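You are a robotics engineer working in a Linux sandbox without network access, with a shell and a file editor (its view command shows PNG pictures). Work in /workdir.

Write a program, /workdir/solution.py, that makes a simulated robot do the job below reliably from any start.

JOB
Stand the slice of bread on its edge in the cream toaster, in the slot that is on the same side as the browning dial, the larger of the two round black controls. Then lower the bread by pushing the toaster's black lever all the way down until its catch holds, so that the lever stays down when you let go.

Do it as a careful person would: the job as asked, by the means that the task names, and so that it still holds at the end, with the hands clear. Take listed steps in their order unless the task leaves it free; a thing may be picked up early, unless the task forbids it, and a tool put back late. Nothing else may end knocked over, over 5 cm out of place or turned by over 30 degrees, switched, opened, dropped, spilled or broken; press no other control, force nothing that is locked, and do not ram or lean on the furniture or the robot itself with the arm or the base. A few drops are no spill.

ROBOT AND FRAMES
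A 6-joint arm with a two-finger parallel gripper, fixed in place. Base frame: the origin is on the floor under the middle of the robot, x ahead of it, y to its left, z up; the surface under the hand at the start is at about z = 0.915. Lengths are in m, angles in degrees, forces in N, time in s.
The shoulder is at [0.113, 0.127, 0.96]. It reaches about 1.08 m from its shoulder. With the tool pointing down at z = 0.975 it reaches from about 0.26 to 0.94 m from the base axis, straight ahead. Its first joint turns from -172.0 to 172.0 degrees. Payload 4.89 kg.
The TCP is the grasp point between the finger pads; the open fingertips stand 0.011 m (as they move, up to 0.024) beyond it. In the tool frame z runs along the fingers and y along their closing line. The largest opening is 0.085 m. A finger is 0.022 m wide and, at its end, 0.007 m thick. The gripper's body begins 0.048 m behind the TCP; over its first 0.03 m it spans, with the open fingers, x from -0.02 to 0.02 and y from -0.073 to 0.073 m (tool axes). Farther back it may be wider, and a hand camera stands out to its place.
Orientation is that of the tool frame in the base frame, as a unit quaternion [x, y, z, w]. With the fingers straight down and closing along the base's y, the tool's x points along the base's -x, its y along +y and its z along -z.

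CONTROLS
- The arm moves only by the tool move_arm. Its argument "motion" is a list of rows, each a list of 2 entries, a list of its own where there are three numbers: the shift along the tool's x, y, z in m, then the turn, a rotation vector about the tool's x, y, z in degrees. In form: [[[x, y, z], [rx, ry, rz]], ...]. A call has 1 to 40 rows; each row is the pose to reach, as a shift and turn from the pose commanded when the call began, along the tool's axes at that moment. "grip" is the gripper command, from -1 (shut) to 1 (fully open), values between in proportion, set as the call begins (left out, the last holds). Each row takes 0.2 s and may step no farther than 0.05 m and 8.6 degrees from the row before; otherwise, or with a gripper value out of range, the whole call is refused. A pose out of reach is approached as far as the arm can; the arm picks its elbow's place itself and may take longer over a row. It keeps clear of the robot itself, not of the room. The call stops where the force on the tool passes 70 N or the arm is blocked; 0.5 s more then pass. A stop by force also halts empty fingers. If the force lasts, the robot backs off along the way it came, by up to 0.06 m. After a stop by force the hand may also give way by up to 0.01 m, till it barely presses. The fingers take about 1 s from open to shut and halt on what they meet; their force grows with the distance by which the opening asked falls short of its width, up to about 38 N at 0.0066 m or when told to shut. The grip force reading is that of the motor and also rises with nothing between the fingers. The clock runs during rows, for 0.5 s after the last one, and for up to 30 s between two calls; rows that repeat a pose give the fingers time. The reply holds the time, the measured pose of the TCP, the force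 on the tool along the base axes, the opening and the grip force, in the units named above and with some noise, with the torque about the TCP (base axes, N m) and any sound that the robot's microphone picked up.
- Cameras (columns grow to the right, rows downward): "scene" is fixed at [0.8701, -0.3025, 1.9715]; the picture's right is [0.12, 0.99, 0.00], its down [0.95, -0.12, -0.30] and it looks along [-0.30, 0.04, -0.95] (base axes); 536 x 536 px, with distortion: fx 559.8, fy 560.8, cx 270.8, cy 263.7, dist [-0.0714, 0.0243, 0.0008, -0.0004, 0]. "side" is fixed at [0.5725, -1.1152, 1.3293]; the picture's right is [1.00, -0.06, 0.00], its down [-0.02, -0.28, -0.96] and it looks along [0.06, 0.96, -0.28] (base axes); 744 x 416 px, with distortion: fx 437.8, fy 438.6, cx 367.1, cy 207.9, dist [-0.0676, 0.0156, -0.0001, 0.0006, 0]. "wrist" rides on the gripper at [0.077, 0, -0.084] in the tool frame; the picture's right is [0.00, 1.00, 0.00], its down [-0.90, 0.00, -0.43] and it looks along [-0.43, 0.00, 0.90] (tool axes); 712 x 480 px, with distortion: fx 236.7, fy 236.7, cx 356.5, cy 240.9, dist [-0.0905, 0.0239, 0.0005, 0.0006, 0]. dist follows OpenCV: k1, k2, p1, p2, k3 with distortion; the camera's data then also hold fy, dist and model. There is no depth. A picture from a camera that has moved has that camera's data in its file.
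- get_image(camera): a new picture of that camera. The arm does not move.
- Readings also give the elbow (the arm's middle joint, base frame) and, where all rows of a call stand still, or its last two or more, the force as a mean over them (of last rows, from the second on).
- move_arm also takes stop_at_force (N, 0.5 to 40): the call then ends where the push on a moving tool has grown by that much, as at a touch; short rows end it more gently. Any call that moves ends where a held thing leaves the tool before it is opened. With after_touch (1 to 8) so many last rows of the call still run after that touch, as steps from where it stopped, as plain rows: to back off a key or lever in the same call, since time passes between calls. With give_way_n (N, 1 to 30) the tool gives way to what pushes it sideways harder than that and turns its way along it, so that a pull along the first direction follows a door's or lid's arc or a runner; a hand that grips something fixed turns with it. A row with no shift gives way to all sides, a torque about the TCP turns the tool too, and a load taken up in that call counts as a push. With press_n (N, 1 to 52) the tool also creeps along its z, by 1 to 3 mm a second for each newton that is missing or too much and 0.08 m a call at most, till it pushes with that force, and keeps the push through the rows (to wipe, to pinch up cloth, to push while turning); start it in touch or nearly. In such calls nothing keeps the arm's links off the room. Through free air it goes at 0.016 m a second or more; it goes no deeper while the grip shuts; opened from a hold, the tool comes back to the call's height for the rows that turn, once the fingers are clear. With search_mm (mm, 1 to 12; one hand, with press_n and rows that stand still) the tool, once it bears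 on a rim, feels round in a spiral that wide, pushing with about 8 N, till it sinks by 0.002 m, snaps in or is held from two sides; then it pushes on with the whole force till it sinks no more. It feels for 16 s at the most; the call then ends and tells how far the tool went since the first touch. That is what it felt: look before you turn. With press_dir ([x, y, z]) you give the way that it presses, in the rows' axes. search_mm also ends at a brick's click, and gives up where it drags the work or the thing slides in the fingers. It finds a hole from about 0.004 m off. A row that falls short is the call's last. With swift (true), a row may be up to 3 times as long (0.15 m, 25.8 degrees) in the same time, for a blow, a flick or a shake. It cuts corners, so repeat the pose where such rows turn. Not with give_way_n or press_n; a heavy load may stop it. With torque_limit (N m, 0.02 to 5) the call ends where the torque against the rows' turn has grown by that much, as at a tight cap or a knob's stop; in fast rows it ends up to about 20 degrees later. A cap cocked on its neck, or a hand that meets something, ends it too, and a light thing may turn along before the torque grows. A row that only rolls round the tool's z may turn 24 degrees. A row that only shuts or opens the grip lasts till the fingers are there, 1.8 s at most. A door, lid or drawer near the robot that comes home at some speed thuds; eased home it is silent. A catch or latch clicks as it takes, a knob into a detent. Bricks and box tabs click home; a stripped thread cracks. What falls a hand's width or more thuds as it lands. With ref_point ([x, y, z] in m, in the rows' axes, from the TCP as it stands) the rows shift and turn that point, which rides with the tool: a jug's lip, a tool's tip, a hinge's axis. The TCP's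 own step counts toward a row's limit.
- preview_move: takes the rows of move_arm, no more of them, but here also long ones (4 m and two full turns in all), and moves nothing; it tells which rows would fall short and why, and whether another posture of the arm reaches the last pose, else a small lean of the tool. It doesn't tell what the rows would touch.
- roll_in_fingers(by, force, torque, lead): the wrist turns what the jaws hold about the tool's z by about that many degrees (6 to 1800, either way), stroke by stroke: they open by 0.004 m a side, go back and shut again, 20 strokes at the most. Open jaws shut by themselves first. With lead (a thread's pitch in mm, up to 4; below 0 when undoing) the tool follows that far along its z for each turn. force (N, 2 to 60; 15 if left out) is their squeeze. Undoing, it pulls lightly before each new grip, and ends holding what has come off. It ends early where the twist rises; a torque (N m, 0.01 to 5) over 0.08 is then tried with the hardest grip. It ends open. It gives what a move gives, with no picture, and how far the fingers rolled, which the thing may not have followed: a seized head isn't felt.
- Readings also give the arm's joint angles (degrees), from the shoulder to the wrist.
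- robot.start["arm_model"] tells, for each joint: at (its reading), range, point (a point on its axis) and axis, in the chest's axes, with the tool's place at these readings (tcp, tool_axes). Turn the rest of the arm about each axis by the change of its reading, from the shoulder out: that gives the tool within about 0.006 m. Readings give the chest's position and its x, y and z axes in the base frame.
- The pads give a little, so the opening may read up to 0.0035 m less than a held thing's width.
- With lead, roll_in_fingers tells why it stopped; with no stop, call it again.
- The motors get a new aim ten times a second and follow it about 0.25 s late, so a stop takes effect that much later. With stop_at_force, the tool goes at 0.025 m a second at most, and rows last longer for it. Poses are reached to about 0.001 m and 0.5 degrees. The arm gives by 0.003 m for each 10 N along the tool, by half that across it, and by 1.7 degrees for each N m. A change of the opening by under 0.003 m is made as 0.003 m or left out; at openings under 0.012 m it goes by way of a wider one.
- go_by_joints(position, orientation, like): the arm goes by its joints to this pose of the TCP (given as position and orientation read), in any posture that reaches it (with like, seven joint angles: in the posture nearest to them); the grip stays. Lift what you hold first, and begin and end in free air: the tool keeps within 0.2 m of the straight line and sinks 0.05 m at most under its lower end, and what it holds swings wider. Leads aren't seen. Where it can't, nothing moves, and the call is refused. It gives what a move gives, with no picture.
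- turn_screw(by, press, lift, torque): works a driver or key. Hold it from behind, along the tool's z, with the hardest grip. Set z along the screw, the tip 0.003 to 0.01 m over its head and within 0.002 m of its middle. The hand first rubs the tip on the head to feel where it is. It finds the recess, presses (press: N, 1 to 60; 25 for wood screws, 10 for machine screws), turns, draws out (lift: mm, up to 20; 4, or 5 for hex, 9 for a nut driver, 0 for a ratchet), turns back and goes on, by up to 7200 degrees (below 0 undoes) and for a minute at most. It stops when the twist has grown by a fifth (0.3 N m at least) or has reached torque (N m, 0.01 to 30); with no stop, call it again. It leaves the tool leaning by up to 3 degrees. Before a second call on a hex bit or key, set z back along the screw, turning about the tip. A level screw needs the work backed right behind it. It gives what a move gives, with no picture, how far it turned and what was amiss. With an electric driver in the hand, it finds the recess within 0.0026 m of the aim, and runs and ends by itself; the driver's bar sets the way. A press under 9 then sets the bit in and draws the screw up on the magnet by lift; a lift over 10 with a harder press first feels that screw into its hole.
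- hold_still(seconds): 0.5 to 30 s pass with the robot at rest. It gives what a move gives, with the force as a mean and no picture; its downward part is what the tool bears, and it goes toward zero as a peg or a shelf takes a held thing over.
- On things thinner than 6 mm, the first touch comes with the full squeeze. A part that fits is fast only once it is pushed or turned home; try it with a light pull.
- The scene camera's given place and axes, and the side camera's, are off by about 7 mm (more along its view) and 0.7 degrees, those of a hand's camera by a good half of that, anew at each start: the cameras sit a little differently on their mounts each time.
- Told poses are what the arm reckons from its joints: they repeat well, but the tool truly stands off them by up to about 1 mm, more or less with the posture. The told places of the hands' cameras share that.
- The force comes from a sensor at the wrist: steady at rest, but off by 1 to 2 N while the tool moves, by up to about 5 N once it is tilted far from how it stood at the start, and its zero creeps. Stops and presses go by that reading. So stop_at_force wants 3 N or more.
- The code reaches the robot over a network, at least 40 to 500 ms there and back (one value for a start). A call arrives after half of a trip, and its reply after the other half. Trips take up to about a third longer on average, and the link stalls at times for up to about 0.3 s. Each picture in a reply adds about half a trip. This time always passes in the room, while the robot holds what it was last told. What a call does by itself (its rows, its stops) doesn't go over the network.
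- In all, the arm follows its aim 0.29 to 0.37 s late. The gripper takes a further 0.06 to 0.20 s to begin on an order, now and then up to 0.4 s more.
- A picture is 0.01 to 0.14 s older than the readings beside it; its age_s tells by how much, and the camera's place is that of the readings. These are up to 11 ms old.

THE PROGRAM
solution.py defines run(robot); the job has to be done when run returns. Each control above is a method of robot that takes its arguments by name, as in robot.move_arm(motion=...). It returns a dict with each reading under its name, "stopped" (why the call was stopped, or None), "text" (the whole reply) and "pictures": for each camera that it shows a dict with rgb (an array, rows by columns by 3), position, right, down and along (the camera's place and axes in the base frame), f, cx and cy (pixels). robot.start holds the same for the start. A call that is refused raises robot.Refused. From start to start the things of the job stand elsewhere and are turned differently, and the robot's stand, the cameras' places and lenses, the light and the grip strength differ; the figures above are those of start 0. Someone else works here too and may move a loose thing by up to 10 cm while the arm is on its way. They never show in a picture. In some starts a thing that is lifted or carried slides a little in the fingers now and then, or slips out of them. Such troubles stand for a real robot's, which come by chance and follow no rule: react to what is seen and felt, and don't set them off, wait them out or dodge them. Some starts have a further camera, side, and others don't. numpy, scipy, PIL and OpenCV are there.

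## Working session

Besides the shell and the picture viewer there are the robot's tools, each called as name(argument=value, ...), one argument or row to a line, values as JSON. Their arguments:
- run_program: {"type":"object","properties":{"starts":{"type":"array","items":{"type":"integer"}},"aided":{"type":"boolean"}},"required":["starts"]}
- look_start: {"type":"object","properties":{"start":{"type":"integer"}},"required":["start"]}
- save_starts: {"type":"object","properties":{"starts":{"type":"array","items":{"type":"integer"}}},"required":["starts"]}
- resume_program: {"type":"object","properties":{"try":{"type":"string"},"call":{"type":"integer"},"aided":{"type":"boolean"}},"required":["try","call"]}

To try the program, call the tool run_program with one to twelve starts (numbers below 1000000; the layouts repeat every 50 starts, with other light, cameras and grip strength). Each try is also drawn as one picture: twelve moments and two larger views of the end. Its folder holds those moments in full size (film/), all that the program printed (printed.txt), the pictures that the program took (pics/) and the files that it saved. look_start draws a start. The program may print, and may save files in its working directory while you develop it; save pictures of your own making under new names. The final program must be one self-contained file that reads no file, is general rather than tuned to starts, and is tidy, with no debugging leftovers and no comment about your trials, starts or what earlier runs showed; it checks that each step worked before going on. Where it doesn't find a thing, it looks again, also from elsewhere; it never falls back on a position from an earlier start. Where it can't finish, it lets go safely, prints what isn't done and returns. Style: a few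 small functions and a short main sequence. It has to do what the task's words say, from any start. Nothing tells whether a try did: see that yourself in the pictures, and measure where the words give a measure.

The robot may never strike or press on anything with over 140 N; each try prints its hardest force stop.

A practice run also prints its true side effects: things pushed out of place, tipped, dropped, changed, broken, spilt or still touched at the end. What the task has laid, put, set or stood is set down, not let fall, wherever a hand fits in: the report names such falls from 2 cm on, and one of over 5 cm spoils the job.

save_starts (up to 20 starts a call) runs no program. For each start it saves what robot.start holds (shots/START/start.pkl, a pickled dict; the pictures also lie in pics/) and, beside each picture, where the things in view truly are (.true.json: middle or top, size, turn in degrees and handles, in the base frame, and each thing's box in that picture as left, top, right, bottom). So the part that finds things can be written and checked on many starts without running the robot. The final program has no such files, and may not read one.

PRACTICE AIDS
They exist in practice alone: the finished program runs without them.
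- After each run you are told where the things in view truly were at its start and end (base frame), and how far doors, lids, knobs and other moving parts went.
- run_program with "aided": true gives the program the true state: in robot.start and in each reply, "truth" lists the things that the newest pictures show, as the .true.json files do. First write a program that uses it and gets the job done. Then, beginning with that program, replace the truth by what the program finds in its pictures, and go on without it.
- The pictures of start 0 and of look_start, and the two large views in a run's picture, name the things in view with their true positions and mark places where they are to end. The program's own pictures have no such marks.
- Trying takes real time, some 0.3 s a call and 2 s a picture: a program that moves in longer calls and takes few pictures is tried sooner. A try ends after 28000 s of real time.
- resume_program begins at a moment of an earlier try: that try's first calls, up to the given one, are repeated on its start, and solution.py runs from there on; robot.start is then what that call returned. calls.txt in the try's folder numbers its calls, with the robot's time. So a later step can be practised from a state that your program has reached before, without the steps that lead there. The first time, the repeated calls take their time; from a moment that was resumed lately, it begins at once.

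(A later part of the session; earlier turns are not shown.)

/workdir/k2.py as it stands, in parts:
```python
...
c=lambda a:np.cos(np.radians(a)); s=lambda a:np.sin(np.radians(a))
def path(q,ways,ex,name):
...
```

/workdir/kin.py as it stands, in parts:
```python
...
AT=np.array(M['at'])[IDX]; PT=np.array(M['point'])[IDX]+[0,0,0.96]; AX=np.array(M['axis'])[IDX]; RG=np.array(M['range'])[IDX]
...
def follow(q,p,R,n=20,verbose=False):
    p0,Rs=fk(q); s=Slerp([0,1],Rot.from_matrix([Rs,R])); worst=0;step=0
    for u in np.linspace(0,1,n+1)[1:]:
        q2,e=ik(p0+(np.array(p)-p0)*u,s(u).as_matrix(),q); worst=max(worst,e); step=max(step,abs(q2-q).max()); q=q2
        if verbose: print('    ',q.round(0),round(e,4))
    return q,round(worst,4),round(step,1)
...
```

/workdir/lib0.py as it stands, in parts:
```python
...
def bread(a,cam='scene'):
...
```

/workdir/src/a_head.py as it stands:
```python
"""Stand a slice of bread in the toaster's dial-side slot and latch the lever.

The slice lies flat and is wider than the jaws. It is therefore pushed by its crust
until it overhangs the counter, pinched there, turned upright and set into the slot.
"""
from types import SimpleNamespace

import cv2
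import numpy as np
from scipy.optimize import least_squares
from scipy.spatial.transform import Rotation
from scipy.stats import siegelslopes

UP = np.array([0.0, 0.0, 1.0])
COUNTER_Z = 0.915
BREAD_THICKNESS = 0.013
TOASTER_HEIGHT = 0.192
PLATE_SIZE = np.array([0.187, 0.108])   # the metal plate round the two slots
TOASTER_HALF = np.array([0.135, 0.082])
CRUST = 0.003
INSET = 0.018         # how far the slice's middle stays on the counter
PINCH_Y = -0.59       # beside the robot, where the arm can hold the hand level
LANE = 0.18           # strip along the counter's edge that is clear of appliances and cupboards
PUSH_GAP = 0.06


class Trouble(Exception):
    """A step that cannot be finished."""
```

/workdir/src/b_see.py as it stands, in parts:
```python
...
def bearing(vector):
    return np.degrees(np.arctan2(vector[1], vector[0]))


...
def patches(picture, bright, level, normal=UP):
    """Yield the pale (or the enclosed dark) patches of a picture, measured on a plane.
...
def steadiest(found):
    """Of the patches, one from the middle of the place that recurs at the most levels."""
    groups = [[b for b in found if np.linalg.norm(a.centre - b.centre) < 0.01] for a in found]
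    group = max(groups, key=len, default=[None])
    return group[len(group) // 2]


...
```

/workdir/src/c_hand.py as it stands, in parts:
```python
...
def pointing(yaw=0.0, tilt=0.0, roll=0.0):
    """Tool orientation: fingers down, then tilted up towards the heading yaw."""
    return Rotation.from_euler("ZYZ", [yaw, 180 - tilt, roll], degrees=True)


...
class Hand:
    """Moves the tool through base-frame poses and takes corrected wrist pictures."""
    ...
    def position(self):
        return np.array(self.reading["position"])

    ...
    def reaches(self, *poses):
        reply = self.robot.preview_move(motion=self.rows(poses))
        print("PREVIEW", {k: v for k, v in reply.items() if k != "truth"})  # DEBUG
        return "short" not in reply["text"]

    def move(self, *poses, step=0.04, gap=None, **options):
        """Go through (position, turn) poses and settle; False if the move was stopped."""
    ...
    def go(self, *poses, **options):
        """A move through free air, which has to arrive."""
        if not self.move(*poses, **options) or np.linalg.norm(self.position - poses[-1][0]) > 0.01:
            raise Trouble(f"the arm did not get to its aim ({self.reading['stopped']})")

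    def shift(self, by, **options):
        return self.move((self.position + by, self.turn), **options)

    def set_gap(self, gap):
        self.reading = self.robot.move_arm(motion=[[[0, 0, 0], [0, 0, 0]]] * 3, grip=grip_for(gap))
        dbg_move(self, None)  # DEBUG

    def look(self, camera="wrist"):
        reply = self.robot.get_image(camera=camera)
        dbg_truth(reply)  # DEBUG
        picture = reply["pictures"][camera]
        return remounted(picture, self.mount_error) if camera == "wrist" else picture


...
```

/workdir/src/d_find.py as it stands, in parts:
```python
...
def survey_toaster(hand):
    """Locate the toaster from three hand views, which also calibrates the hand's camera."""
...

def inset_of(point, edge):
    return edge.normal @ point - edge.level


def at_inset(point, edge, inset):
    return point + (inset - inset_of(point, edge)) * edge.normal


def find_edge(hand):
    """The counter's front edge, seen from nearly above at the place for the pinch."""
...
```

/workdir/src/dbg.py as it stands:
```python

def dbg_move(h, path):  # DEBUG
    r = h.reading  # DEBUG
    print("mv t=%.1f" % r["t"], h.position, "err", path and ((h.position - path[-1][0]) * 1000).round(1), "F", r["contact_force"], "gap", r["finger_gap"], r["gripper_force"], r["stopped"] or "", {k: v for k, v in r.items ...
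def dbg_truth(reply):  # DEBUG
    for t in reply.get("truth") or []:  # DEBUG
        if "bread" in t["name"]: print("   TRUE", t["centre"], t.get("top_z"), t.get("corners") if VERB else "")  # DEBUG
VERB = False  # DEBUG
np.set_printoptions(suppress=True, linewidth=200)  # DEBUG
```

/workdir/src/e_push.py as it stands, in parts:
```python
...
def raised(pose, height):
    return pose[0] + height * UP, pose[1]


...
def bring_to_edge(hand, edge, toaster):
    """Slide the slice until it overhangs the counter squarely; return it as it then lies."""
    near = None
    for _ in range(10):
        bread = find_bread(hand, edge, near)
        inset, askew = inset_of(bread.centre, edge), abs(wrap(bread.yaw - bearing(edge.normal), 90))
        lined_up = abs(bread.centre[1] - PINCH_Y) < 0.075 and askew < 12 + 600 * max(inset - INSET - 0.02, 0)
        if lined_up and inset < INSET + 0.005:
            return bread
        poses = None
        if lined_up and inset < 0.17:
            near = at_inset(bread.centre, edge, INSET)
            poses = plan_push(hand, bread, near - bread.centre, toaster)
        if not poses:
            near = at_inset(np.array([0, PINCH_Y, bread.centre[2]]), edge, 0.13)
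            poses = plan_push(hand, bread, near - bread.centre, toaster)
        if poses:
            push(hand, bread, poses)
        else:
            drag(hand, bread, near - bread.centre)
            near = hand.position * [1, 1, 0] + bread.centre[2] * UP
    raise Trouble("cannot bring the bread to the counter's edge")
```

View /workdir/m1.png

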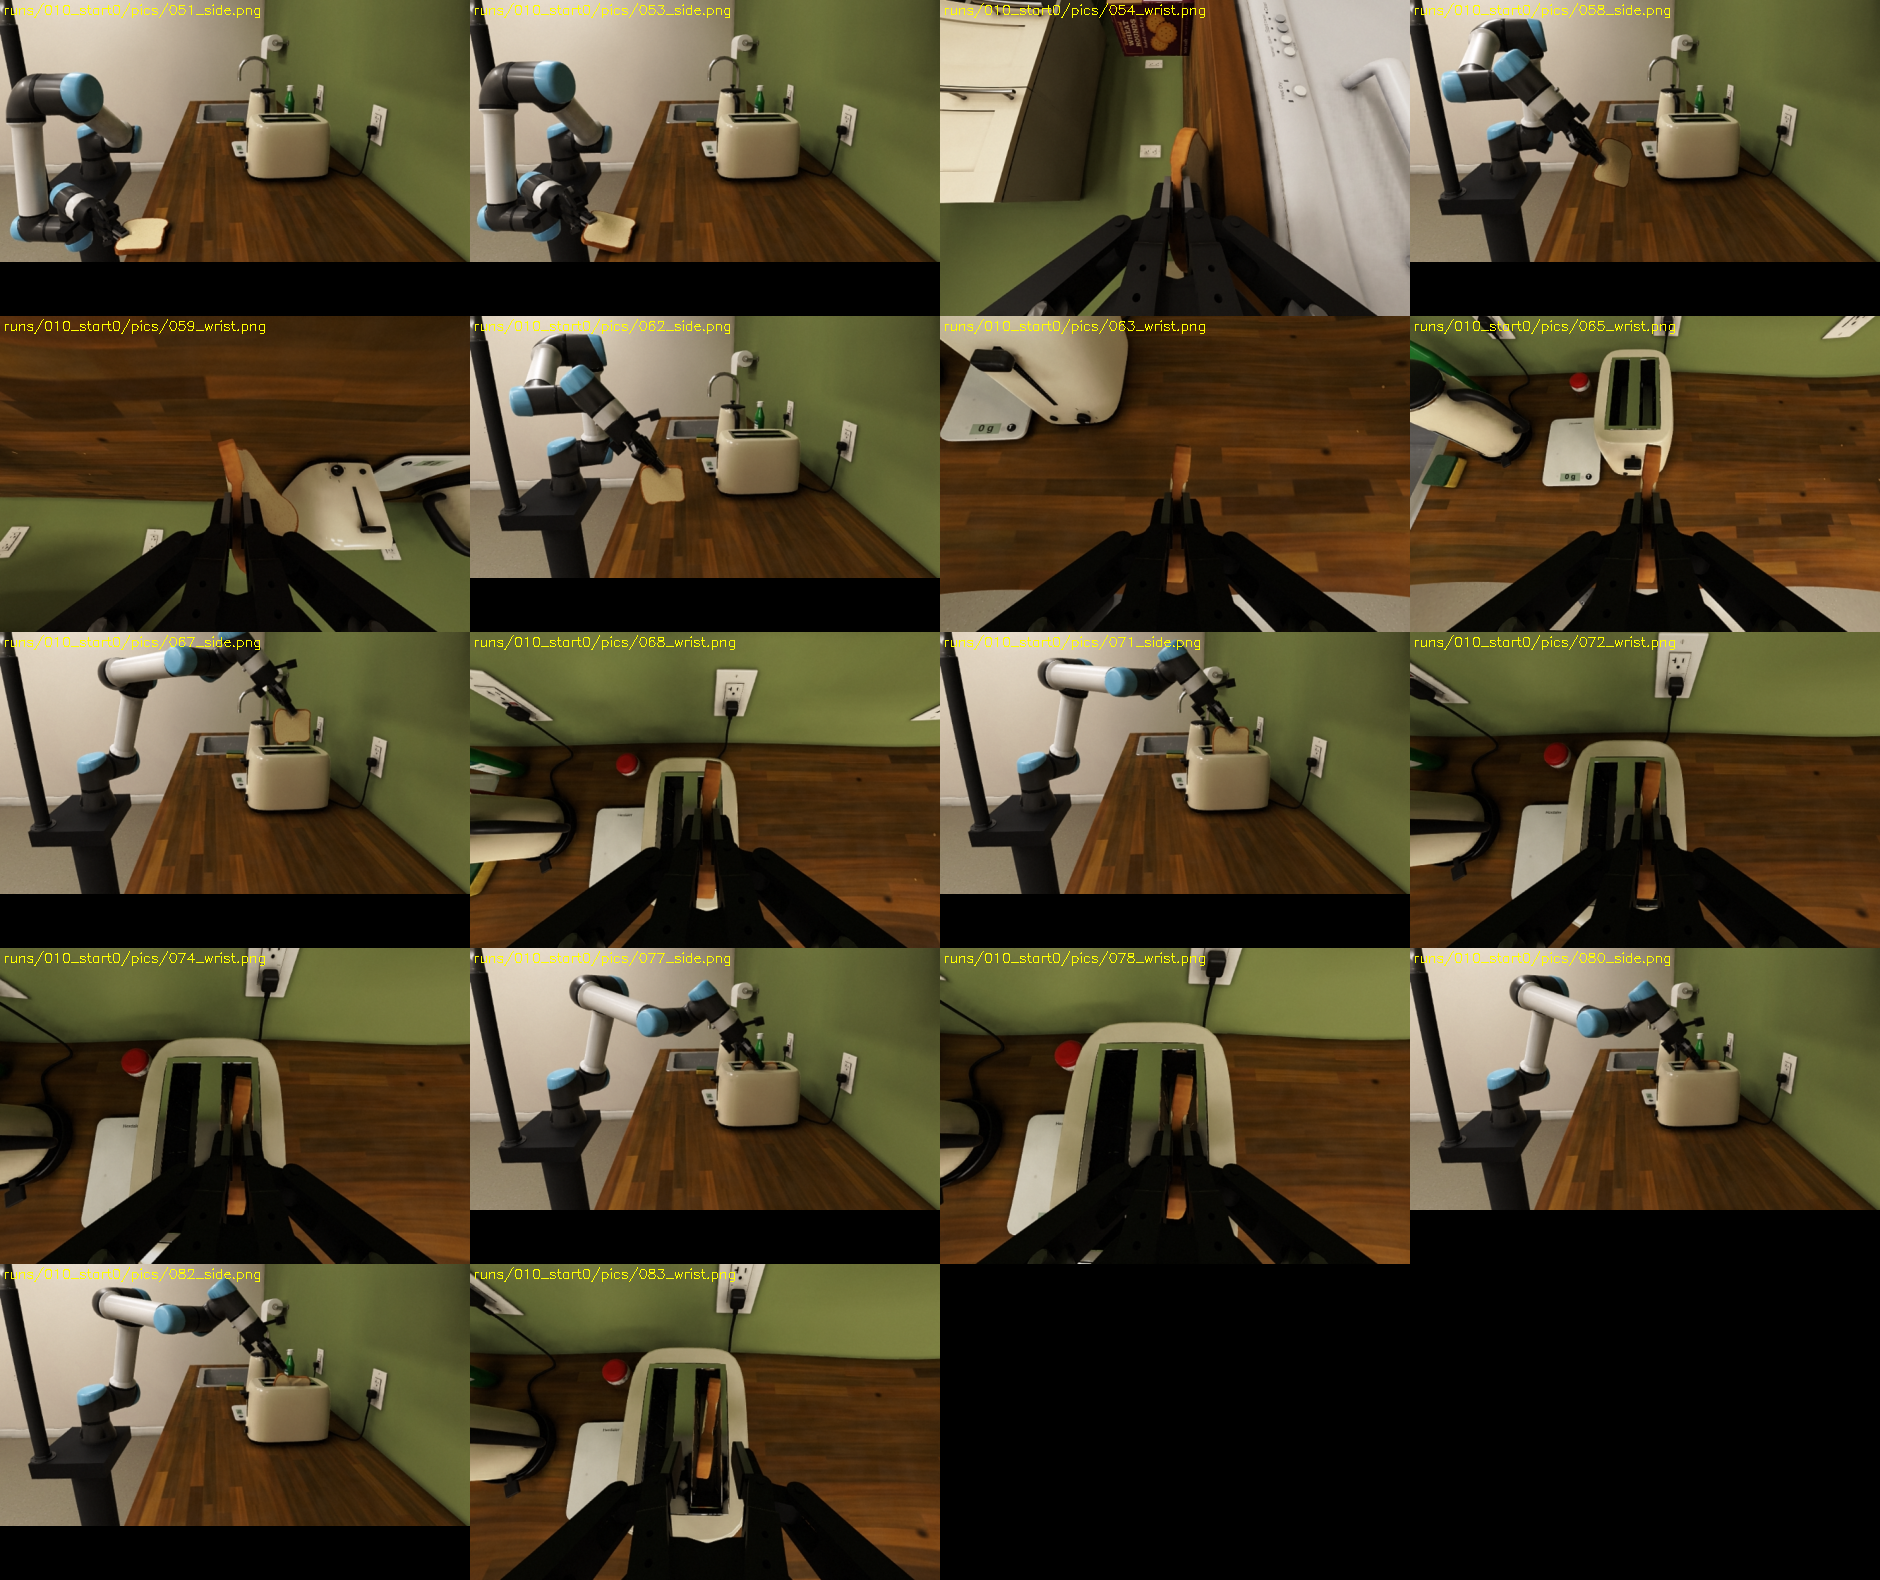

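```bash
cd /workdir; cat > k3.py <<'E'
from k2 import *
P=lambda y=0,t=0,r=0:Rot.from_euler("ZYZ",[y,180-t,r],degrees=True).as_matrix()
for ex,sx,sy,by,co in ((0.385,0.817,-0.238,-0.515,-12),(0.385,0.817,-0.238,-0.515,12),(0.485,0.917,-0.338,-0.665,0)):
    a=38
    q,_,_=follow(AT,[ex+0.09,by,1.06],P())
    Rg=P(co-a,90,90); piv=np.array([ex+0.07,by,0.922]); g=np.array([ex-0.035,by,0.922])
    W=[(g+[-0.045,0,0.08],Rg),(g+[-0.045,0,0],Rg),(g,Rg)]
    for th in (30,90):
        r=Rot.from_rotvec(np.array([-s(co),c(co),0])*th,degrees=True); W.append((piv+r.apply(g-piv)+[0,0,th/90*0.02],r.as_matrix()@Rg))
    W+=[([sx-0.25,sy,1.24],P(0,a)),([sx-0.01,sy,1.24],P(0,a))]
    path(q,W,ex,str((ex,by,co)))
E
python3 k3.py; tail -1 runs/010_start0/calls.txt
cat src/a_head.py src/b_see.py src/c_hand.py src/d_find.py src/e_push.py src/dbg.py > solution.py; cat >> solution.py <<'E'
def run(robot):
    hand=Hand(robot); V=lambda *a:np.array(a,float)
    turn=pointing(0,20); P=V(0.663,-0.26,1.085)-turn.apply([0,0,0.024])
    hand.go((P+0.08*UP,turn),(P+0.005*UP,turn),gap=0)
    for d in [0.008]*9+[0.003]*5:
        ok=hand.shift(-d*UP,step=0.004,stop_at_force=12)
        t=[l for l in hand.reading['text'].split('\n') if 'click' in l or 'sound' in l]
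        if t: print(t)
        if not ok or hand.reading['contact_force'][2]>30: break
    hand.look('side')
    hand.shift(0.02*UP); hand.go((V(0.577,-0.26,1.077),pointing(0,45)),gap=0.085); hand.look()
    hand.go((V(0.6,-0.288,1.2),pointing(0,30)),(V(0.8,-0.288,1.2),pointing(0,22))); hand.look()
E
```

```text
(0.385, -0.515, -12)
   q[-98  39 134 263  42  90] err 0.000 step 18 clear 0.192 q5min 23
   q[-98  53 131 273  42  90] err 0.006 step 1 clear 0.172 q5min 42
   q[-90  53 128 272  50  90] err 0.000 step 0 clear 0.126 q5min 42
   q[-84  23 135 222  63  58] err 0.000 step 3 clear 0.126 q5min 50
   q[-56  17 100 146 116  39] err 0.000 step 5 clear 0.158 q5min 66
   q[-52 -10  99 115  61 -45] err 0.000 step 5 clear 0.251 q5min 61
   q[-34  21  66 120  70 -28] err 0.000 step 2 clear 0.437 q5min 62
(0.385, -0.515, 12)
   q[-105   41  123  254   11   90] err 0.000 step 39 clear 0.224 q5min 7
   q[-105   54  120  263   11   90] err 0.000 step 1 clear 0.208 q5min 11
   q[-99  54 119 263  17  90] err 0.000 step 0 clear 0.163 q5min 11
   q[-93  21 133 201  35  32] err 0.000 step 5 clear 0.162 q5min 17
   q[-60   9 112 158 101  15] err 0.000 step 3 clear 0.181 q5min 38
   q[-52 -10  99 115  61 -45] err 0.000 step 3 clear 0.251 q5min 61
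   q[-34  21  66 120  70 -28] err 0.000 step 2 clear 0.437 q5min 62
(0.485, -0.665, 0)
   q[-88  49 100 239  40  90] err 0.000 step 15 clear 0.211 q5min 25
   q[-88  59  97 246  40  90] err 0.000 step 0 clear 0.192 q5min 40
   q[-83  60  95 244  45  90] err 0.000 step 0 clear 0.147 q5min 40
   q[-79  38 104 203  57  54] err 0.000 step 2 clear 0.146 q5min 45
   q[-57  35  73 142 110  27] err 0.000 step 4 clear 0.171 q5min 59
   q[-50  10  79 116  62 -43] err 0.000 step 4 clear 0.254 q5min 62
   q[-36  46  25 104  69 -30] err 0.000 step 5 clear 0.437 q5min 62
69 89.8 s get_image
```

resume_program(
  try="runs/010_start0",
  call=69,
  aided=true,
)

```text
start 0: the program ran to its end; ended at 122 s after 21 calls; force stops 0; side effects: none; picture: runs/011_start0/film.png
truly, at the start (base frame, m): slice of bread middle [0.664, -0.519, 0.922]; right toaster slot top [0.817, -0.288, 1.035], turned 0.0 degrees; toaster lever middle [0.786, -0.26, 1.041], slid to -0.0 (shut 0.0, open 0.076)
truly, at the end (base frame, m): slice of bread middle [0.82, -0.29, 1.009]; toaster lever middle [0.786, -0.26, 0.966], slid to 0.0754 (shut 0.0, open 0.076); toaster middle [0.817, -0.26, 1.01], turned -90.0 degrees; toaster browning dial middle [0.677, -0.29, 0.953], turned to 100.0 degrees (shut 0.0, open 250.0); toaster plug middle [1.065, -0.34, 1.077], turned -90.0 degrees; toaster cord middle [1.029, -0.316, 0.958]; kitchen scale tare button middle [0.676, -0.123, 0.934], slid to -0.0 (shut 0.0, open 0.002); kitchen scale middle [0.76, -0.065, 0.924], turned -88.0 degrees; dial middle [0.99, -0.065, 0.963], turned to 0.0 degrees (shut 0.0, open 355.0); kitchen timer middle [0.99, -0.065, 0.932], turned -98.0 degrees
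truly, parts that move: toaster lever slides from 0 (shut) to 76 (open) mm: -0 at the start, -0 to 75.8 on the way, 75.4 at the end; dishwasher heat dry button slides from 0 (shut) to 2 (open) mm: -0 at the start, -0 to -0 on the way, -0 at the end; dishwasher normal button slides from 0 (shut) to 2 (open) mm: -0 at the start, -0 to -0 on the way, -0 at the end; dishwasher quick button slides from 0 (shut) to 2 (open) mm: -0 at the start, -0 to -0 on the way, -0 at the end; dishwasher start button slides from 0 (shut) to 2 (open) mm: -0 at the start, -0 to -0 on the way, -0 at the end; dishwasher cancel button slides from 0 (shut) to 2 (open) mm: -0 at the start, -0 to -0 on the way, -0 at the end; dishwasher door turns from 0 (shut) to 89 (open) degrees: -0 at the start, -0 to -0 on the way, -0 at the end; toaster browning dial turns from 0 (shut) to 250 (open) degrees: 100 at the start, 100 to 100 on the way, 100 at the end
mv t=95.9 [ 0.6551 -0.2594  1.1115] err [ 0.3  0.6 -1.1] F [0.9, -0.4, 0.2] gap 0.0 30.2  
mv t=97.5 [ 0.6553 -0.2595  1.1037] err [ 0.2 -0.1  0.2] F [1.2, -0.5, 0.8] gap 0.0 30.1  
mv t=99.0 [ 0.6551 -0.2592  1.096 ] err [-0.2  0.3  0.3] F [0.8, -0.1, 1.3] gap 0.0 27.8  
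mv t=100.5 [ 0.6553 -0.2593  1.0885] err [ 0.2 -0.1  0.5] F [1.4, 0.0, 1.5] gap 0.0 27.5  
mv t=102.0 [ 0.655  -0.2594  1.0801] err [-0.3 -0.1 -0.4] F [0.9, 0.0, 1.6] gap 0.0 28.2  
mv t=103.6 [ 0.655  -0.2594  1.0728] err [0.  0.  0.7] F [0.5, -0.6, 1.9] gap 0.0 27.7  
mv t=105.1 [ 0.655  -0.2594  1.0645] err [ 0.   0.  -0.3] F [0.8, -0.7, 2.4] gap 0.0 27.9  
mv t=106.6 [ 0.6548 -0.2592  1.0569] err [-0.2  0.2  0.4] F [1.6, -0.2, 2.4] gap 0.0 27.7  
mv t=108.2 [ 0.6548 -0.2595  1.0487] err [ 0.  -0.3 -0.2] F [1.0, -0.4, 3.1] gap 0.0 28.2  
mv t=109.7 [ 0.6546 -0.2593  1.0395] err [-0.2  0.2 -1.2] F [0.5, -0.1, 0.5] gap 0.0 30.5  
mv t=110.8 [ 0.6555 -0.2595  1.037 ] err [ 0.9 -0.2  0.5] F [0.4, 0.2, 0.4] gap 0.0 30.4  
mv t=112.0 [ 0.655  -0.2595  1.034 ] err [-0.5  0.   0. ] F [0.7, -0.5, 0.4] gap 0.0 30.4  
mv t=113.1 [ 0.6551 -0.2594  1.0309] err [ 0.1  0.1 -0.1] F [0.7, -0.5, 0.3] gap 0.0 30.8  
mv t=114.2 [ 0.6551 -0.2591  1.0279] err [0.  0.3 0. ] F [0.9, -0.1, 0.7] gap 0.0 30.6  
mv t=115.3 [ 0.6548 -0.2594  1.0257] err [-0.3 -0.3  0.8] F [0.7, 0.0, 2.3] gap 0.0 27.3  
   TRUE [0.82, -0.29, 1.009] 1.066 
mv t=116.5 [ 0.6549 -0.2594  1.0453] err [ 0.1  0.  -0.4] F [0.8, -0.6, 0.6] gap 0.0 30.2  
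mv t=118.3 [ 0.5769 -0.2587  1.0773] err [-0.1  1.3  0.3] F [1.7, -1.4, 0.2] gap 0.0851 0.1  
   TRUE [0.82, -0.29, 1.009] 1.066 
mv t=121.4 [ 0.8001 -0.2878  1.1989] err [ 0.1  0.2 -1.1] F [0.1, -0.6, 0.3] gap 0.0851 0.0  
   TRUE [0.82, -0.29, 1.009] 1.066
```

```bash
cd /workdir; python3 - <<'E'
s=open('src/a_head.py').read()
s=s.replace('''PUSH_GAP = 0.06
''','''PUSH_GAP = 0.06
PINCH_GAP = 0.010
LEAN = 40.0
SLOT_OFFSET = 0.028
SLOT_DEPTH = 0.072
LEVER_OUT = 0.154
LEVER_TRAVEL = 0.076
FINGERTIP = np.array([0.0, 0.0, 0.024])
''').replace('PINCH_Y = -0.59','PINCH_Y = -0.60')
open('src/a_head.py','w').write(s)
s=open('src/e_push.py').read()
s=s.replace("askew < 12 +","askew < 8 +")
open('src/e_push.py','w').write(s)
s=open('src/b_see.py').read()
s+='''
def see_controls(picture, toaster):
    """The lever's handle and the dial's side (1 left, -1 right) on the toaster's front, or None."""
    found = list(patches(picture, False, toaster.back @ toaster.top - TOASTER_HALF[0], toaster.back))
    for patch in found:
        patch.aside = toaster.left @ (patch.centre - toaster.top)
    found = [patch for patch in found if abs(patch.aside) < 0.06 and COUNTER_Z < patch.centre[2] < toaster.top[2]]
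    knobs = [patch for patch in found if 0.009 < patch.size[1] and patch.size[0] < min(0.04, 1.5 * patch.size[1])]
    left, right = (steadiest([knob for knob in knobs if side * knob.aside > 0.015]) for side in (1, -1))
    lever = steadiest([patch for patch in found if 0.06 < patch.size[0] < 0.13 and 0.025 < patch.size[1] < 0.055])
    print("CONTROLS", [p and (p.centre.round(3), p.size.round(3)) for p in (left, right, lever)])  # DEBUG
    if not (left and right and lever):
        return None
    wings = lever.points[np.abs((lever.points - lever.centre) @ toaster.left) > 0.012]
    handle = (wings.min(axis=0) + wings.max(axis=0)) / 2 - (LEVER_OUT - TOASTER_HALF[0]) * toaster.back
    return SimpleNamespace(handle=handle, dial_side=1 if left.area > right.area else -1)

'''
open('src/b_see.py','w').write(s)
s=open('src/d_find.py').read()
s=s.replace('''def inset_of(''','''def find_controls(hand, toaster):
    for away, drop in ((0.24, 0.04), (0.25, 0.06), (0.22, 0.03)):
        place = toaster.top - away * toaster.back - drop * UP
        hand.go((place, pointing(toaster.yaw, 45)), gap=0.085)
        controls = see_controls(hand.look(), toaster)
        if controls:
            print("HANDLE", controls)  # DEBUG
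            return controls
    raise Trouble("cannot see the toaster's lever and dial")


def inset_of(''')
open('src/d_find.py','w').write(s)
s=open('src/c_hand.py').read()
s=s.replace('''print("PREVIEW", {k: v for k, v in reply.items() if k != "truth"})''','''print("PREVIEW", reply["text"][:100])''')
open('src/c_hand.py','w').write(s)
E
cat > src/f_job.py <<'E'

# ---------------------------------------------------------------- into the toaster

def holds_bread(hand):
    return hand.reading["gripper_force"] > 0.5 or hand.reading["finger_gap"] < PINCH_GAP - 0.0015


def pick_up(hand, bread, edge):
    """Pinch the overhang and stand the slice up about its far edge.

    Returns the middle of that edge in the tool's frame, or None if the slice isn't held.
    """
    along = np.cross(UP, edge.normal)
    middle = bread.centre - BREAD_THICKNESS / 2 * UP
    foot = at_inset(middle, edge, (bread.points @ edge.normal).max() - edge.level + CRUST)
    turn = pointing(bearing(edge.normal) - LEAN, 90, 90)
    place = at_inset(middle, edge, -0.015) - 0.008 * along - turn.apply(FINGERTIP)
    outside = (place - 0.045 * edge.normal, turn)
    hand.go((place + 0.13 * UP, pointing(-90, 35)), raised(outside, 0.05), outside, gap=0.05)
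    hand.move((place, turn), step=0.005, stop_at_force=4)
    hand.set_gap(PINCH_GAP)
    hand.look()  # DEBUG
    if not holds_bread(hand):
        hand.set_gap(0.05)
        hand.go(outside, raised(outside, 0.05), (place + 0.13 * UP, pointing(-90, 35)))
        return None
    place, arc = hand.position, []
    for share in np.linspace(1 / 18, 1, 18):
        swing = Rotation.from_rotvec(along * share * np.pi / 2)
        arc.append((foot + swing.apply(place - foot) + share * (0.025 * UP + 0.02 * edge.normal), swing * turn))
    hand.move(*arc)
    hand.look()  # DEBUG
    return turn.inv().apply(foot - place) if holds_bread(hand) else None


def set_in_slot(hand, foot, toaster, slot):
    """Carry the slice upright over the slot, lower it onto the carriage and let go."""
    turn = pointing(toaster.yaw, LEAN)
    mouth = (slot - turn.apply(foot), turn)
    before = (mouth[0] - 0.26 * toaster.back, turn)
    low = (before[0] * [1, 1, 0] + hand.position[2] * UP, turn)
    for pose in (low, raised(before, 0.025), raised(mouth, 0.025), raised(mouth, 0.005)):
        hand.move(pose, step=0.03)
        hand.look()  # DEBUG
        if not holds_bread(hand):
            return False
    hand.move(raised(mouth, -0.02), step=0.005, stop_at_force=4)
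    hand.look()  # DEBUG
    hand.move(raised(mouth, -SLOT_DEPTH), step=0.005, stop_at_force=4)
    hand.look()  # DEBUG
    hand.set_gap(0.035)
    hand.go(raised(mouth, 0))
    hand.go((slot - 0.04 * toaster.back + 0.11 * UP, pointing(toaster.yaw, 27)), gap=0.085)
    hand.look()  # DEBUG
    hand.go(before)
    return True


def latch_lever(hand, toaster):
    """Push the lever down to its stop and see that it stays there."""
    top = find_controls(hand, toaster).handle
    turn = pointing(toaster.yaw, 20)
    start = (top - turn.apply(FINGERTIP), turn)
    for force in (8, 14, 20):
        hand.go((start[0] - 0.04 * toaster.back + 0.025 * UP, turn), raised(start, 0.025), gap=0.002)
        hand.move(raised(start, -LEVER_TRAVEL - 0.01), step=0.004, stop_at_force=force)
        hand.shift(0.012 * UP)
        hand.shift(-0.04 * toaster.back)
        if find_controls(hand, toaster).handle[2] < top[2] - 0.9 * LEVER_TRAVEL:
            return
    raise Trouble("the lever does not stay down")


def run(robot):
    hand = Hand(robot)
    toaster = survey_toaster(hand)
    slot = toaster.top + find_controls(hand, toaster).dial_side * SLOT_OFFSET * toaster.left
    edge = find_edge(hand)
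    for _ in range(3):
        foot = pick_up(hand, bring_to_edge(hand, edge, toaster), edge)
        if foot is not None and set_in_slot(hand, foot, toaster, slot):
            break
    latch_lever(hand, toaster)

E
cat > build.sh <<'E'
cd /workdir; cat src/[a-f]_*.py src/dbg.py > solution.py; cp solution.py sol.py; python3 -c "import sol"
E
sh build.sh
```

```text
(no output)
```

run_program(
  starts=[2,16,7],
  aided=true,
)

```text
start 2: the program crashed; ended at 104 s after 60 calls; force stops 0; side effects: toaster lever was not taken as far as it goes; picture: runs/012_start2/film.png
truly, at the start (base frame, m): slice of bread middle [0.569, -0.422, 0.922]; right toaster slot top [0.867, -0.288, 1.035], turned 0.0 degrees; toaster lever middle [0.836, -0.26, 1.041], slid to -0.0 (shut 0.0, open 0.076)
truly, at the end (base frame, m): slice of bread middle [0.455, -0.594, 0.921]; right toaster slot top [0.867, -0.288, 1.035], turned 0.0 degrees; toaster lever middle [0.836, -0.26, 1.041], slid to -0.0 (shut 0.0, open 0.076); toaster browning dial middle [0.726, -0.29, 0.953], turned to 100.0 degrees (shut 0.0, open 250.0); toaster cancel button middle [0.73, -0.23, 0.953], slid to -0.0 (shut 0.0, open 0.002)
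truly, parts that move: toaster lever slides from 0 (shut) to 76 (open) mm: -0 at the start, -0 to -0 on the way, -0 at the end; toaster cancel button slides from 0 (shut) to 2 (open) mm: -0 at the start, -0 to -0 on the way, -0 at the end; toaster browning dial turns from 0 (shut) to 250 (open) degrees: 100 at the start, 100 to 100 on the way, 100 at the end; kitchen scale tare button slides from 0 (shut) to 2 (open) mm: -0 at the start, -0 to -0 on the way, -0 at the end; dial turns from 0 (shut) to 355 (open) degrees: 0 at the start, 0 to 0 on the way, 0 at the end; left top drawer slides from 0 (shut) to 480 (open) mm: 0 at the start, 0 to 0 on the way, 0 at the end; kettle switch turns from 0 (shut) to 14 (open) degrees: 0 at the start, 0 to 0 on the way, 0 at the end; dishwasher door turns from 0 (shut) to 89 (open) degrees: -0 at the start, -0 to -0 on the way, -0 at the end
0.594, 0.922] 0.928 
SEEN [ 0.5627 -0.5938  0.928 ] -0.8 [0.1092 0.1046]
PREVIEW every row is in reach
mv t=59.5 [ 0.6465 -0.5943  0.9564] err [0.1 0.7 0.4] F [-0.4, 0.3, 0.1] gap 0.0605 0.0  
   TRUE [0.563, -0.594, 0.922] 0.928 
THERE 0 40153
mv t=62.4 [ 0.6459 -0.5951  0.9373] err [-0.5 -0.1 -0.7] F [0.1, -0.6, 0.4] gap 0.0605 0.1  
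   TRUE [0.563, -0.594, 0.922] 0.928 
THERE 0 51453
mv t=67.5 [ 0.5354 -0.5939  0.938 ] err [-0.1  0.1 -0. ] F [0.2, 0.3, -0.2] gap 0.0605 0.1  
mv t=69.3 [ 0.5355 -0.5939  0.9884] err [0.1 0.  0.4] F [0.4, -0.2, 0.7] gap 0.0605 0.1  
mv t=71.0 [ 0.5223 -0.5943  1.0573] err [ 0.5 -0.2 -0.7] F [-0.1, -0.3, -0.3] gap 0.0853 0.0  
   TRUE [0.455, -0.594, 0.921] 0.928 
   TRUE [0.455, -0.594, 0.921] 0.928 
   TRUE [0.455, -0.594, 0.921] 0.928 
   TRUE [0.455, -0.594, 0.921] 0.928 
mv t=77.2 [ 0.4188 -0.1995  1.2853] err [-1.2  0.5  0.3] F [-2.0, -1.6, 2.4] gap 0.0853 0.0  
   TRUE [0.455, -0.594, 0.921] 0.928 
mv t=81.6 [ 0.5191 -0.5922  1.0576] err [-0.9 -0.6 -0.4] F [0.5, 0.3, 0.5] gap 0.0853 0.0  
   TRUE [0.455, -0.594, 0.921] 0.928 
   TRUE [0.455, -0.594, 0.921] 0.928 
   TRUE [0.455, -0.594, 0.921] 0.928 
   TRUE [0.455, -0.594, 0.921] 0.928 
mv t=87.9 [ 0.4208 -0.2006  1.2861] err [ 0.8 -0.6  1.1] F [-2.3, -1.2, 2.2] gap 0.0853 0.1  
   TRUE [0.455, -0.594, 0.921] 0.928 
mv t=92.2 [ 0.5203 -0.5914  1.0578] err [ 0.3  0.3 -0.2] F [0.1, 0.0, -0.1] gap 0.0853 0.1  
   TRUE [0.455, -0.594, 0.921] 0.928 
   TRUE [0.455, -0.594, 0.921] 0.928 
   TRUE [0.455, -0.594, 0.921] 0.928 
   TRUE [0.455, -0.594, 0.921] 0.928 
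mv t=98.5 [ 0.4208 -0.1996  1.2855] err [0.8 0.4 0.5] F [-2.2, -1.0, 1.8] gap 0.0853 0.2  
   TRUE [0.455, -0.594, 0.921] 0.928 
mv t=102.8 [ 0.52   -0.5926  1.059 ] err [-0.  -0.9  1. ] F [-0.3, -0.1, 0.6] gap 0.0853 0.0  
   TRUE [0.455, -0.594, 0.921] 0.928 
Traceback (most recent call last):
  File "solution.py", line 546, in run
    foot = pick_up(hand, bring_to_edge(hand, edge, toaster), edge)
                         ~~~~~~~~~~~~~^^^^^^^^^^^^^^^^^^^^^
  File "solution.py", line 448, in bring_to_edge
    bread = find_bread(hand, edge, near)
  File "solution.py", line 363, in find_bread
    raise Trouble("cannot see the bread from close by")
<run_path>.Trouble: cannot see the bread from close by

start 16: the program ran to its end; ended at 159 s after 82 calls; force stops 0; side effects: none; picture: runs/012_start16/film.png
truly, at the start (base frame, m): slice of bread middle [0.807, -0.588, 0.922]; right toaster slot top [0.917, -0.338, 1.035], turned 0.0 degrees; toaster lever middle [0.886, -0.31, 1.041], slid to -0.0 (shut 0.0, open 0.076)
truly, at the end (base frame, m): slice of bread middle [0.504, -0.587, 0.921]; toaster lever middle [0.886, -0.31, 0.966], slid to 0.0754 (shut 0.0, open 0.076); toaster browning dial middle [0.777, -0.34, 0.953], turned to 100.0 degrees (shut 0.0, open 250.0); toaster cancel button middle [0.78, -0.28, 0.953], slid to -0.0 (shut 0.0, open 0.002); kitchen scale tare button middle [0.776, -0.173, 0.934], slid to -0.0 (shut 0.0, open 0.002); toaster middle [0.917, -0.31, 1.01], turned -90.0 degrees; kitchen scale middle [0.86, -0.115, 0.924], turned -88.0 degrees; left top drawer middle [0.753, -0.071, 0.79], slid to 0.0 (shut 0.0, open 0.48); kettle switch middle [0.813, 0.078, 0.953], turned to 0.0 degrees (shut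 0.0, open 14.0)
truly, parts that move: toaster lever slides from 0 (shut) to 76 (open) mm: -0 at the start, -0 to 75.6 on the way, 75.4 at the end; toaster cancel button slides from 0 (shut) to 2 (open) mm: -0 at the start, -0 to -0 on the way, -0 at the end; toaster browning dial turns from 0 (shut) to 250 (open) degrees: 100 at the start, 100 to 100 on the way, 100 at the end; kitchen scale tare button slides from 0 (shut) to 2 (open) mm: -0 at the start, -0 to -0 on the way, -0 at the end; dial turns from 0 (shut) to 355 (open) degrees: 0 at the start, 0 to 0 on the way, 0 at the end; kettle lid turns from 0 (shut) to 82 (open) degrees: -0 at the start, -0 to -0 on the way, -0 at the end; left top drawer slides from 0 (shut) to 480 (open) mm: 0 at the start, 0 to 0 on the way, 0 at the end; kettle switch turns from 0 (shut) to 14 (open) degrees: 0 at the start, 0 to 0 on the way, 0 at the end
108.7 [ 0.4521 -0.5796  0.9217] err None F [-1.2, -1.0, -0.4] gap 0.0103 0.0  
   TRUE [0.504, -0.587, 0.921] 0.928 
mv t=111.4 [ 0.4521 -0.5796  0.9218] err None F [-1.4, -1.2, -0.5] gap 0.0505 0.1  
mv t=115.9 [ 0.4521 -0.5795  1.0511] err [ 0.4  0.3 -0.4] F [-0.4, -0.2, -1.4] gap 0.0505 0.1  
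   TRUE [0.504, -0.587, 0.921] 0.928 
   TRUE [0.504, -0.587, 0.921] 0.928 
   TRUE [0.504, -0.587, 0.921] 0.928 
mv t=121.4 [ 0.5717 -0.5877  1.0583] err [-0.7  1.1  0.3] F [0.3, 0.0, -0.7] gap 0.0851 0.0  
   TRUE [0.504, -0.587, 0.921] 0.928 
SEEN [ 0.5044 -0.5872  0.928 ] 0.4 [0.1069 0.1022]
mv t=128.5 [ 0.4073 -0.5811  0.9218] err [ 0.6 -1.5  0.3] F [-0.9, -0.7, 0.2] gap 0.0505 0.0  
mv t=131.5 [ 0.4519 -0.5802  0.9214] err [ 0.2 -0.5 -0.1] F [-2.2, -1.2, -0.6] gap 0.0505 0.1  
mv t=133.7 [ 0.4518 -0.5802  0.9214] err None F [-2.3, -1.2, -0.4] gap 0.0103 0.2  
   TRUE [0.504, -0.587, 0.921] 0.928 
mv t=136.4 [ 0.4518 -0.5802  0.9215] err None F [-1.9, -1.2, -0.5] gap 0.0505 0.0  
mv t=140.8 [ 0.4516 -0.5791  1.0515] err [-0.1  0.6  0. ] F [-0.9, -0.5, -0.6] gap 0.0505 0.1  
mv t=144.4 [ 0.6754 -0.3092  1.0665] err [ 0.1 -0.2  0.3] F [0.0, 0.2, 1.0] gap 0.0851 0.0  
   TRUE [0.504, -0.587, 0.921] 0.928 
CONTROLS [(array([ 0.78 , -0.28 ,  0.953]), array([0.015, 0.013])), (array([ 0.78, -0.34,  0.95]), array([0.028, 0.024])), (array([ 0.78 , -0.31 ,  1.047]), array([0.09 , 0.037]))]
HANDLE namespace(handle=array([ 0.76125266, -0.31056499,  1.06948568]), dial_side=-1)
mv t=147.4 [ 0.7535 -0.3113  1.1168] err [ 0.5 -0.8 -0.2] F [-0.7, 0.8, -0.8] gap 0.0027 0.1  
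mv t=153.5 [ 0.7527 -0.3103  1.025 ] err [-0.3  0.2 19. ] F [0.2, 0.8, 2.1] gap 0.0 25.7 stopped in row 26: the force on the tool changed by as much as was asked; the commanded pose now lies on the row's line, as far along as the tool got 
mv t=154.7 [ 0.7527 -0.3103  1.0362] err [ 0.   0.  -0.8] F [0.9, 1.2, -0.3] gap 0.0019 0.0 stopped in row 2: the held thing left the tool; the commanded pose is now the measured one 
mv t=156.3 [ 0.7124 -0.3101  1.0363] err [-0.3  0.   0.1] F [0.3, 1.3, -1.0] gap 0.0019 0.1  
mv t=158.2 [ 0.6754 -0.3093  1.0663] err [ 0.1 -0.3  0.1] F [0.9, -0.6, 0.0] gap 0.0851 0.0  
   TRUE [0.504, -0.587, 0.921] 0.928 
CONTROLS [(array([ 0.78 , -0.28 ,  0.953]), array([0.015, 0.014])), (array([ 0.78 , -0.339,  0.951]), array([0.028, 0.024])), (array([ 0.78 , -0.31 ,  1.012]), array([0.093, 0.038]))]
HANDLE namespace(handle=array([ 0.76125633, -0.30982483,  0.99139566]), dial_side=-1)

start 7: the program ran to its end; ended at 134 s after 66 calls; force stops 0; side effects: none; picture: runs/012_start7/film.png
truly, at the start (base frame, m): slice of bread middle [0.51, -0.461, 0.922]; right toaster slot top [0.817, -0.338, 1.035], turned 0.0 degrees; toaster lever middle [0.786, -0.31, 1.041], slid to -0.0 (shut 0.0, open 0.076)
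truly, at the end (base frame, m): slice of bread middle [0.405, -0.596, 0.921]; toaster lever middle [0.786, -0.31, 0.966], slid to 0.0754 (shut 0.0, open 0.076); toaster browning dial middle [0.677, -0.34, 0.953], turned to 100.0 degrees (shut 0.0, open 250.0); toaster cancel button middle [0.68, -0.28, 0.953], slid to -0.0 (shut 0.0, open 0.002); kitchen scale tare button middle [0.676, -0.173, 0.934], slid to -0.0 (shut 0.0, open 0.002); toaster middle [0.817, -0.31, 1.01], turned -90.0 degrees; kitchen scale middle [0.76, -0.115, 0.924], turned -88.0 degrees; left top drawer middle [0.653, -0.071, 0.79], slid to 0.0 (shut 0.0, open 0.48); kettle switch middle [0.713, 0.078, 0.953], turned to 0.0 degrees (shut 0.0, open 14.0)
truly, parts that move: toaster lever slides from 0 (shut) to 76 (open) mm: -0 at the start, -0 to 75.8 on the way, 75.4 at the end; toaster browning dial turns from 0 (shut) to 250 (open) degrees: 100 at the start, 100 to 100 on the way, 100 at the end; toaster cancel button slides from 0 (shut) to 2 (open) mm: -0 at the start, -0 to -0 on the way, -0 at the end; kitchen scale tare button slides from 0 (shut) to 2 (open) mm: -0 at the start, -0 to -0 on the way, -0 at the end; dial turns from 0 (shut) to 355 (open) degrees: 0 at the start, 0 to 0 on the way, 0 at the end; left top drawer slides from 0 (shut) to 480 (open) mm: 0 at the start, 0 to 0 on the way, 0 at the end; kettle switch turns from 0 (shut) to 14 (open) degrees: 0 at the start, 0 to 0 on the way, 0 at the end; dishwasher heat dry button slides from 0 (shut) to 2 (open) mm: -0 at the start, -0 to -0 on the way, -0 at the end
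5892  0.9213] err [-0.5  0.9 -0.2] F [2.6, -0.8, -0.5] gap 0.0499 0.2  
mv t=86.2 [ 0.3517 -0.5901  0.9219] err [ 0.1 -0.   0.4] F [2.4, -0.2, -0.4] gap 0.0499 0.1  
mv t=88.4 [ 0.3516 -0.5901  0.9219] err None F [2.5, -0.3, -0.8] gap 0.0099 0.0  
   TRUE [0.405, -0.596, 0.922] 0.928 
mv t=90.7 [ 0.3516 -0.5901  0.9219] err None F [2.4, -0.2, -0.4] gap 0.0499 0.0  
mv t=95.0 [ 0.3522 -0.5892  1.0514] err [ 0.6  0.9 -0.1] F [0.5, 1.0, -0.1] gap 0.0499 0.0  
   TRUE [0.405, -0.596, 0.921] 0.928 
mv t=98.9 [ 0.4734 -0.6048  1.0579] err [ 0.4 -0.4 -0.1] F [0.0, 0.0, -0.2] gap 0.0853 0.1  
   TRUE [0.405, -0.596, 0.921] 0.928 
SEEN [ 0.4067 -0.5973  0.928 ] -0.3 [0.1091 0.1046]
mv t=105.7 [ 0.3064 -0.5904  0.9206] err [-0.2 -0.6 -0.9] F [2.7, -0.6, -0.2] gap 0.0499 0.0  
mv t=108.7 [ 0.3522 -0.5902  0.9214] err [ 0.6 -0.4 -0.1] F [2.5, -0.5, -0.3] gap 0.0499 0.1  
mv t=110.7 [ 0.3521 -0.5902  0.9214] err None F [2.3, -0.5, -0.5] gap 0.0099 0.0  
   TRUE [0.405, -0.596, 0.921] 0.928 
mv t=113.0 [ 0.3521 -0.5902  0.9214] err None F [2.3, -0.6, -0.3] gap 0.0499 0.1  
mv t=117.2 [ 0.3514 -0.5894  1.0521] err [-0.2  0.4  0.6] F [0.5, 0.8, -0.3] gap 0.0499 0.1  
mv t=120.6 [ 0.5781 -0.3119  1.0656] err [ 0.3 -0.5 -1.2] F [1.0, -1.5, 0.3] gap 0.0853 0.0  
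   TRUE [0.405, -0.596, 0.921] 0.928 
CONTROLS [(array([ 0.683, -0.28 ,  0.953]), array([0.016, 0.014])), (array([ 0.683, -0.341,  0.951]), array([0.029, 0.025])), (array([ 0.683, -0.31 ,  1.05 ]), array([0.092, 0.038]))]
HANDLE namespace(handle=array([ 0.66380739, -0.3102659 ,  1.07225885]), dial_side=-1)
mv t=123.0 [ 0.6559 -0.3107  1.1198] err [ 0.3 -0.4 -0. ] F [0.1, -0.6, -0.3] gap 0.0015 0.0  
mv t=129.1 [ 0.6549 -0.3107  1.0258] err [-0.7 -0.4 17. ] F [-1.3, -0.7, 2.2] gap 0.0 12.4 stopped in row 27: the force on the tool changed by as much as was asked; the commanded pose now lies on the row's line, as far along as the tool got 
mv t=130.9 [ 0.6551 -0.3108  1.0371] err [ 0.2 -0.1 -0.7] F [0.2, -0.5, -0.1] gap 0.0019 0.0  
mv t=132.1 [ 0.615  -0.3104  1.0381] err [-0.1  0.5  1. ] F [0.3, -0.5, 0.0] gap 0.0019 0.1  
mv t=133.9 [ 0.5779 -0.3117  1.0665] err [ 0.1 -0.3 -0.3] F [1.5, -0.9, 0.3] gap 0.0853 0.0  
   TRUE [0.405, -0.596, 0.921] 0.928 
CONTROLS [(array([ 0.683, -0.28 ,  0.954]), array([0.015, 0.014])), (array([ 0.683, -0.341,  0.952]), array([0.03 , 0.025])), (array([ 0.683, -0.31 ,  1.014]), array([0.095, 0.039]))]
HANDLE namespace(handle=array([ 0.6638084 , -0.31057347,  0.99315747]), dial_side=-1)
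```

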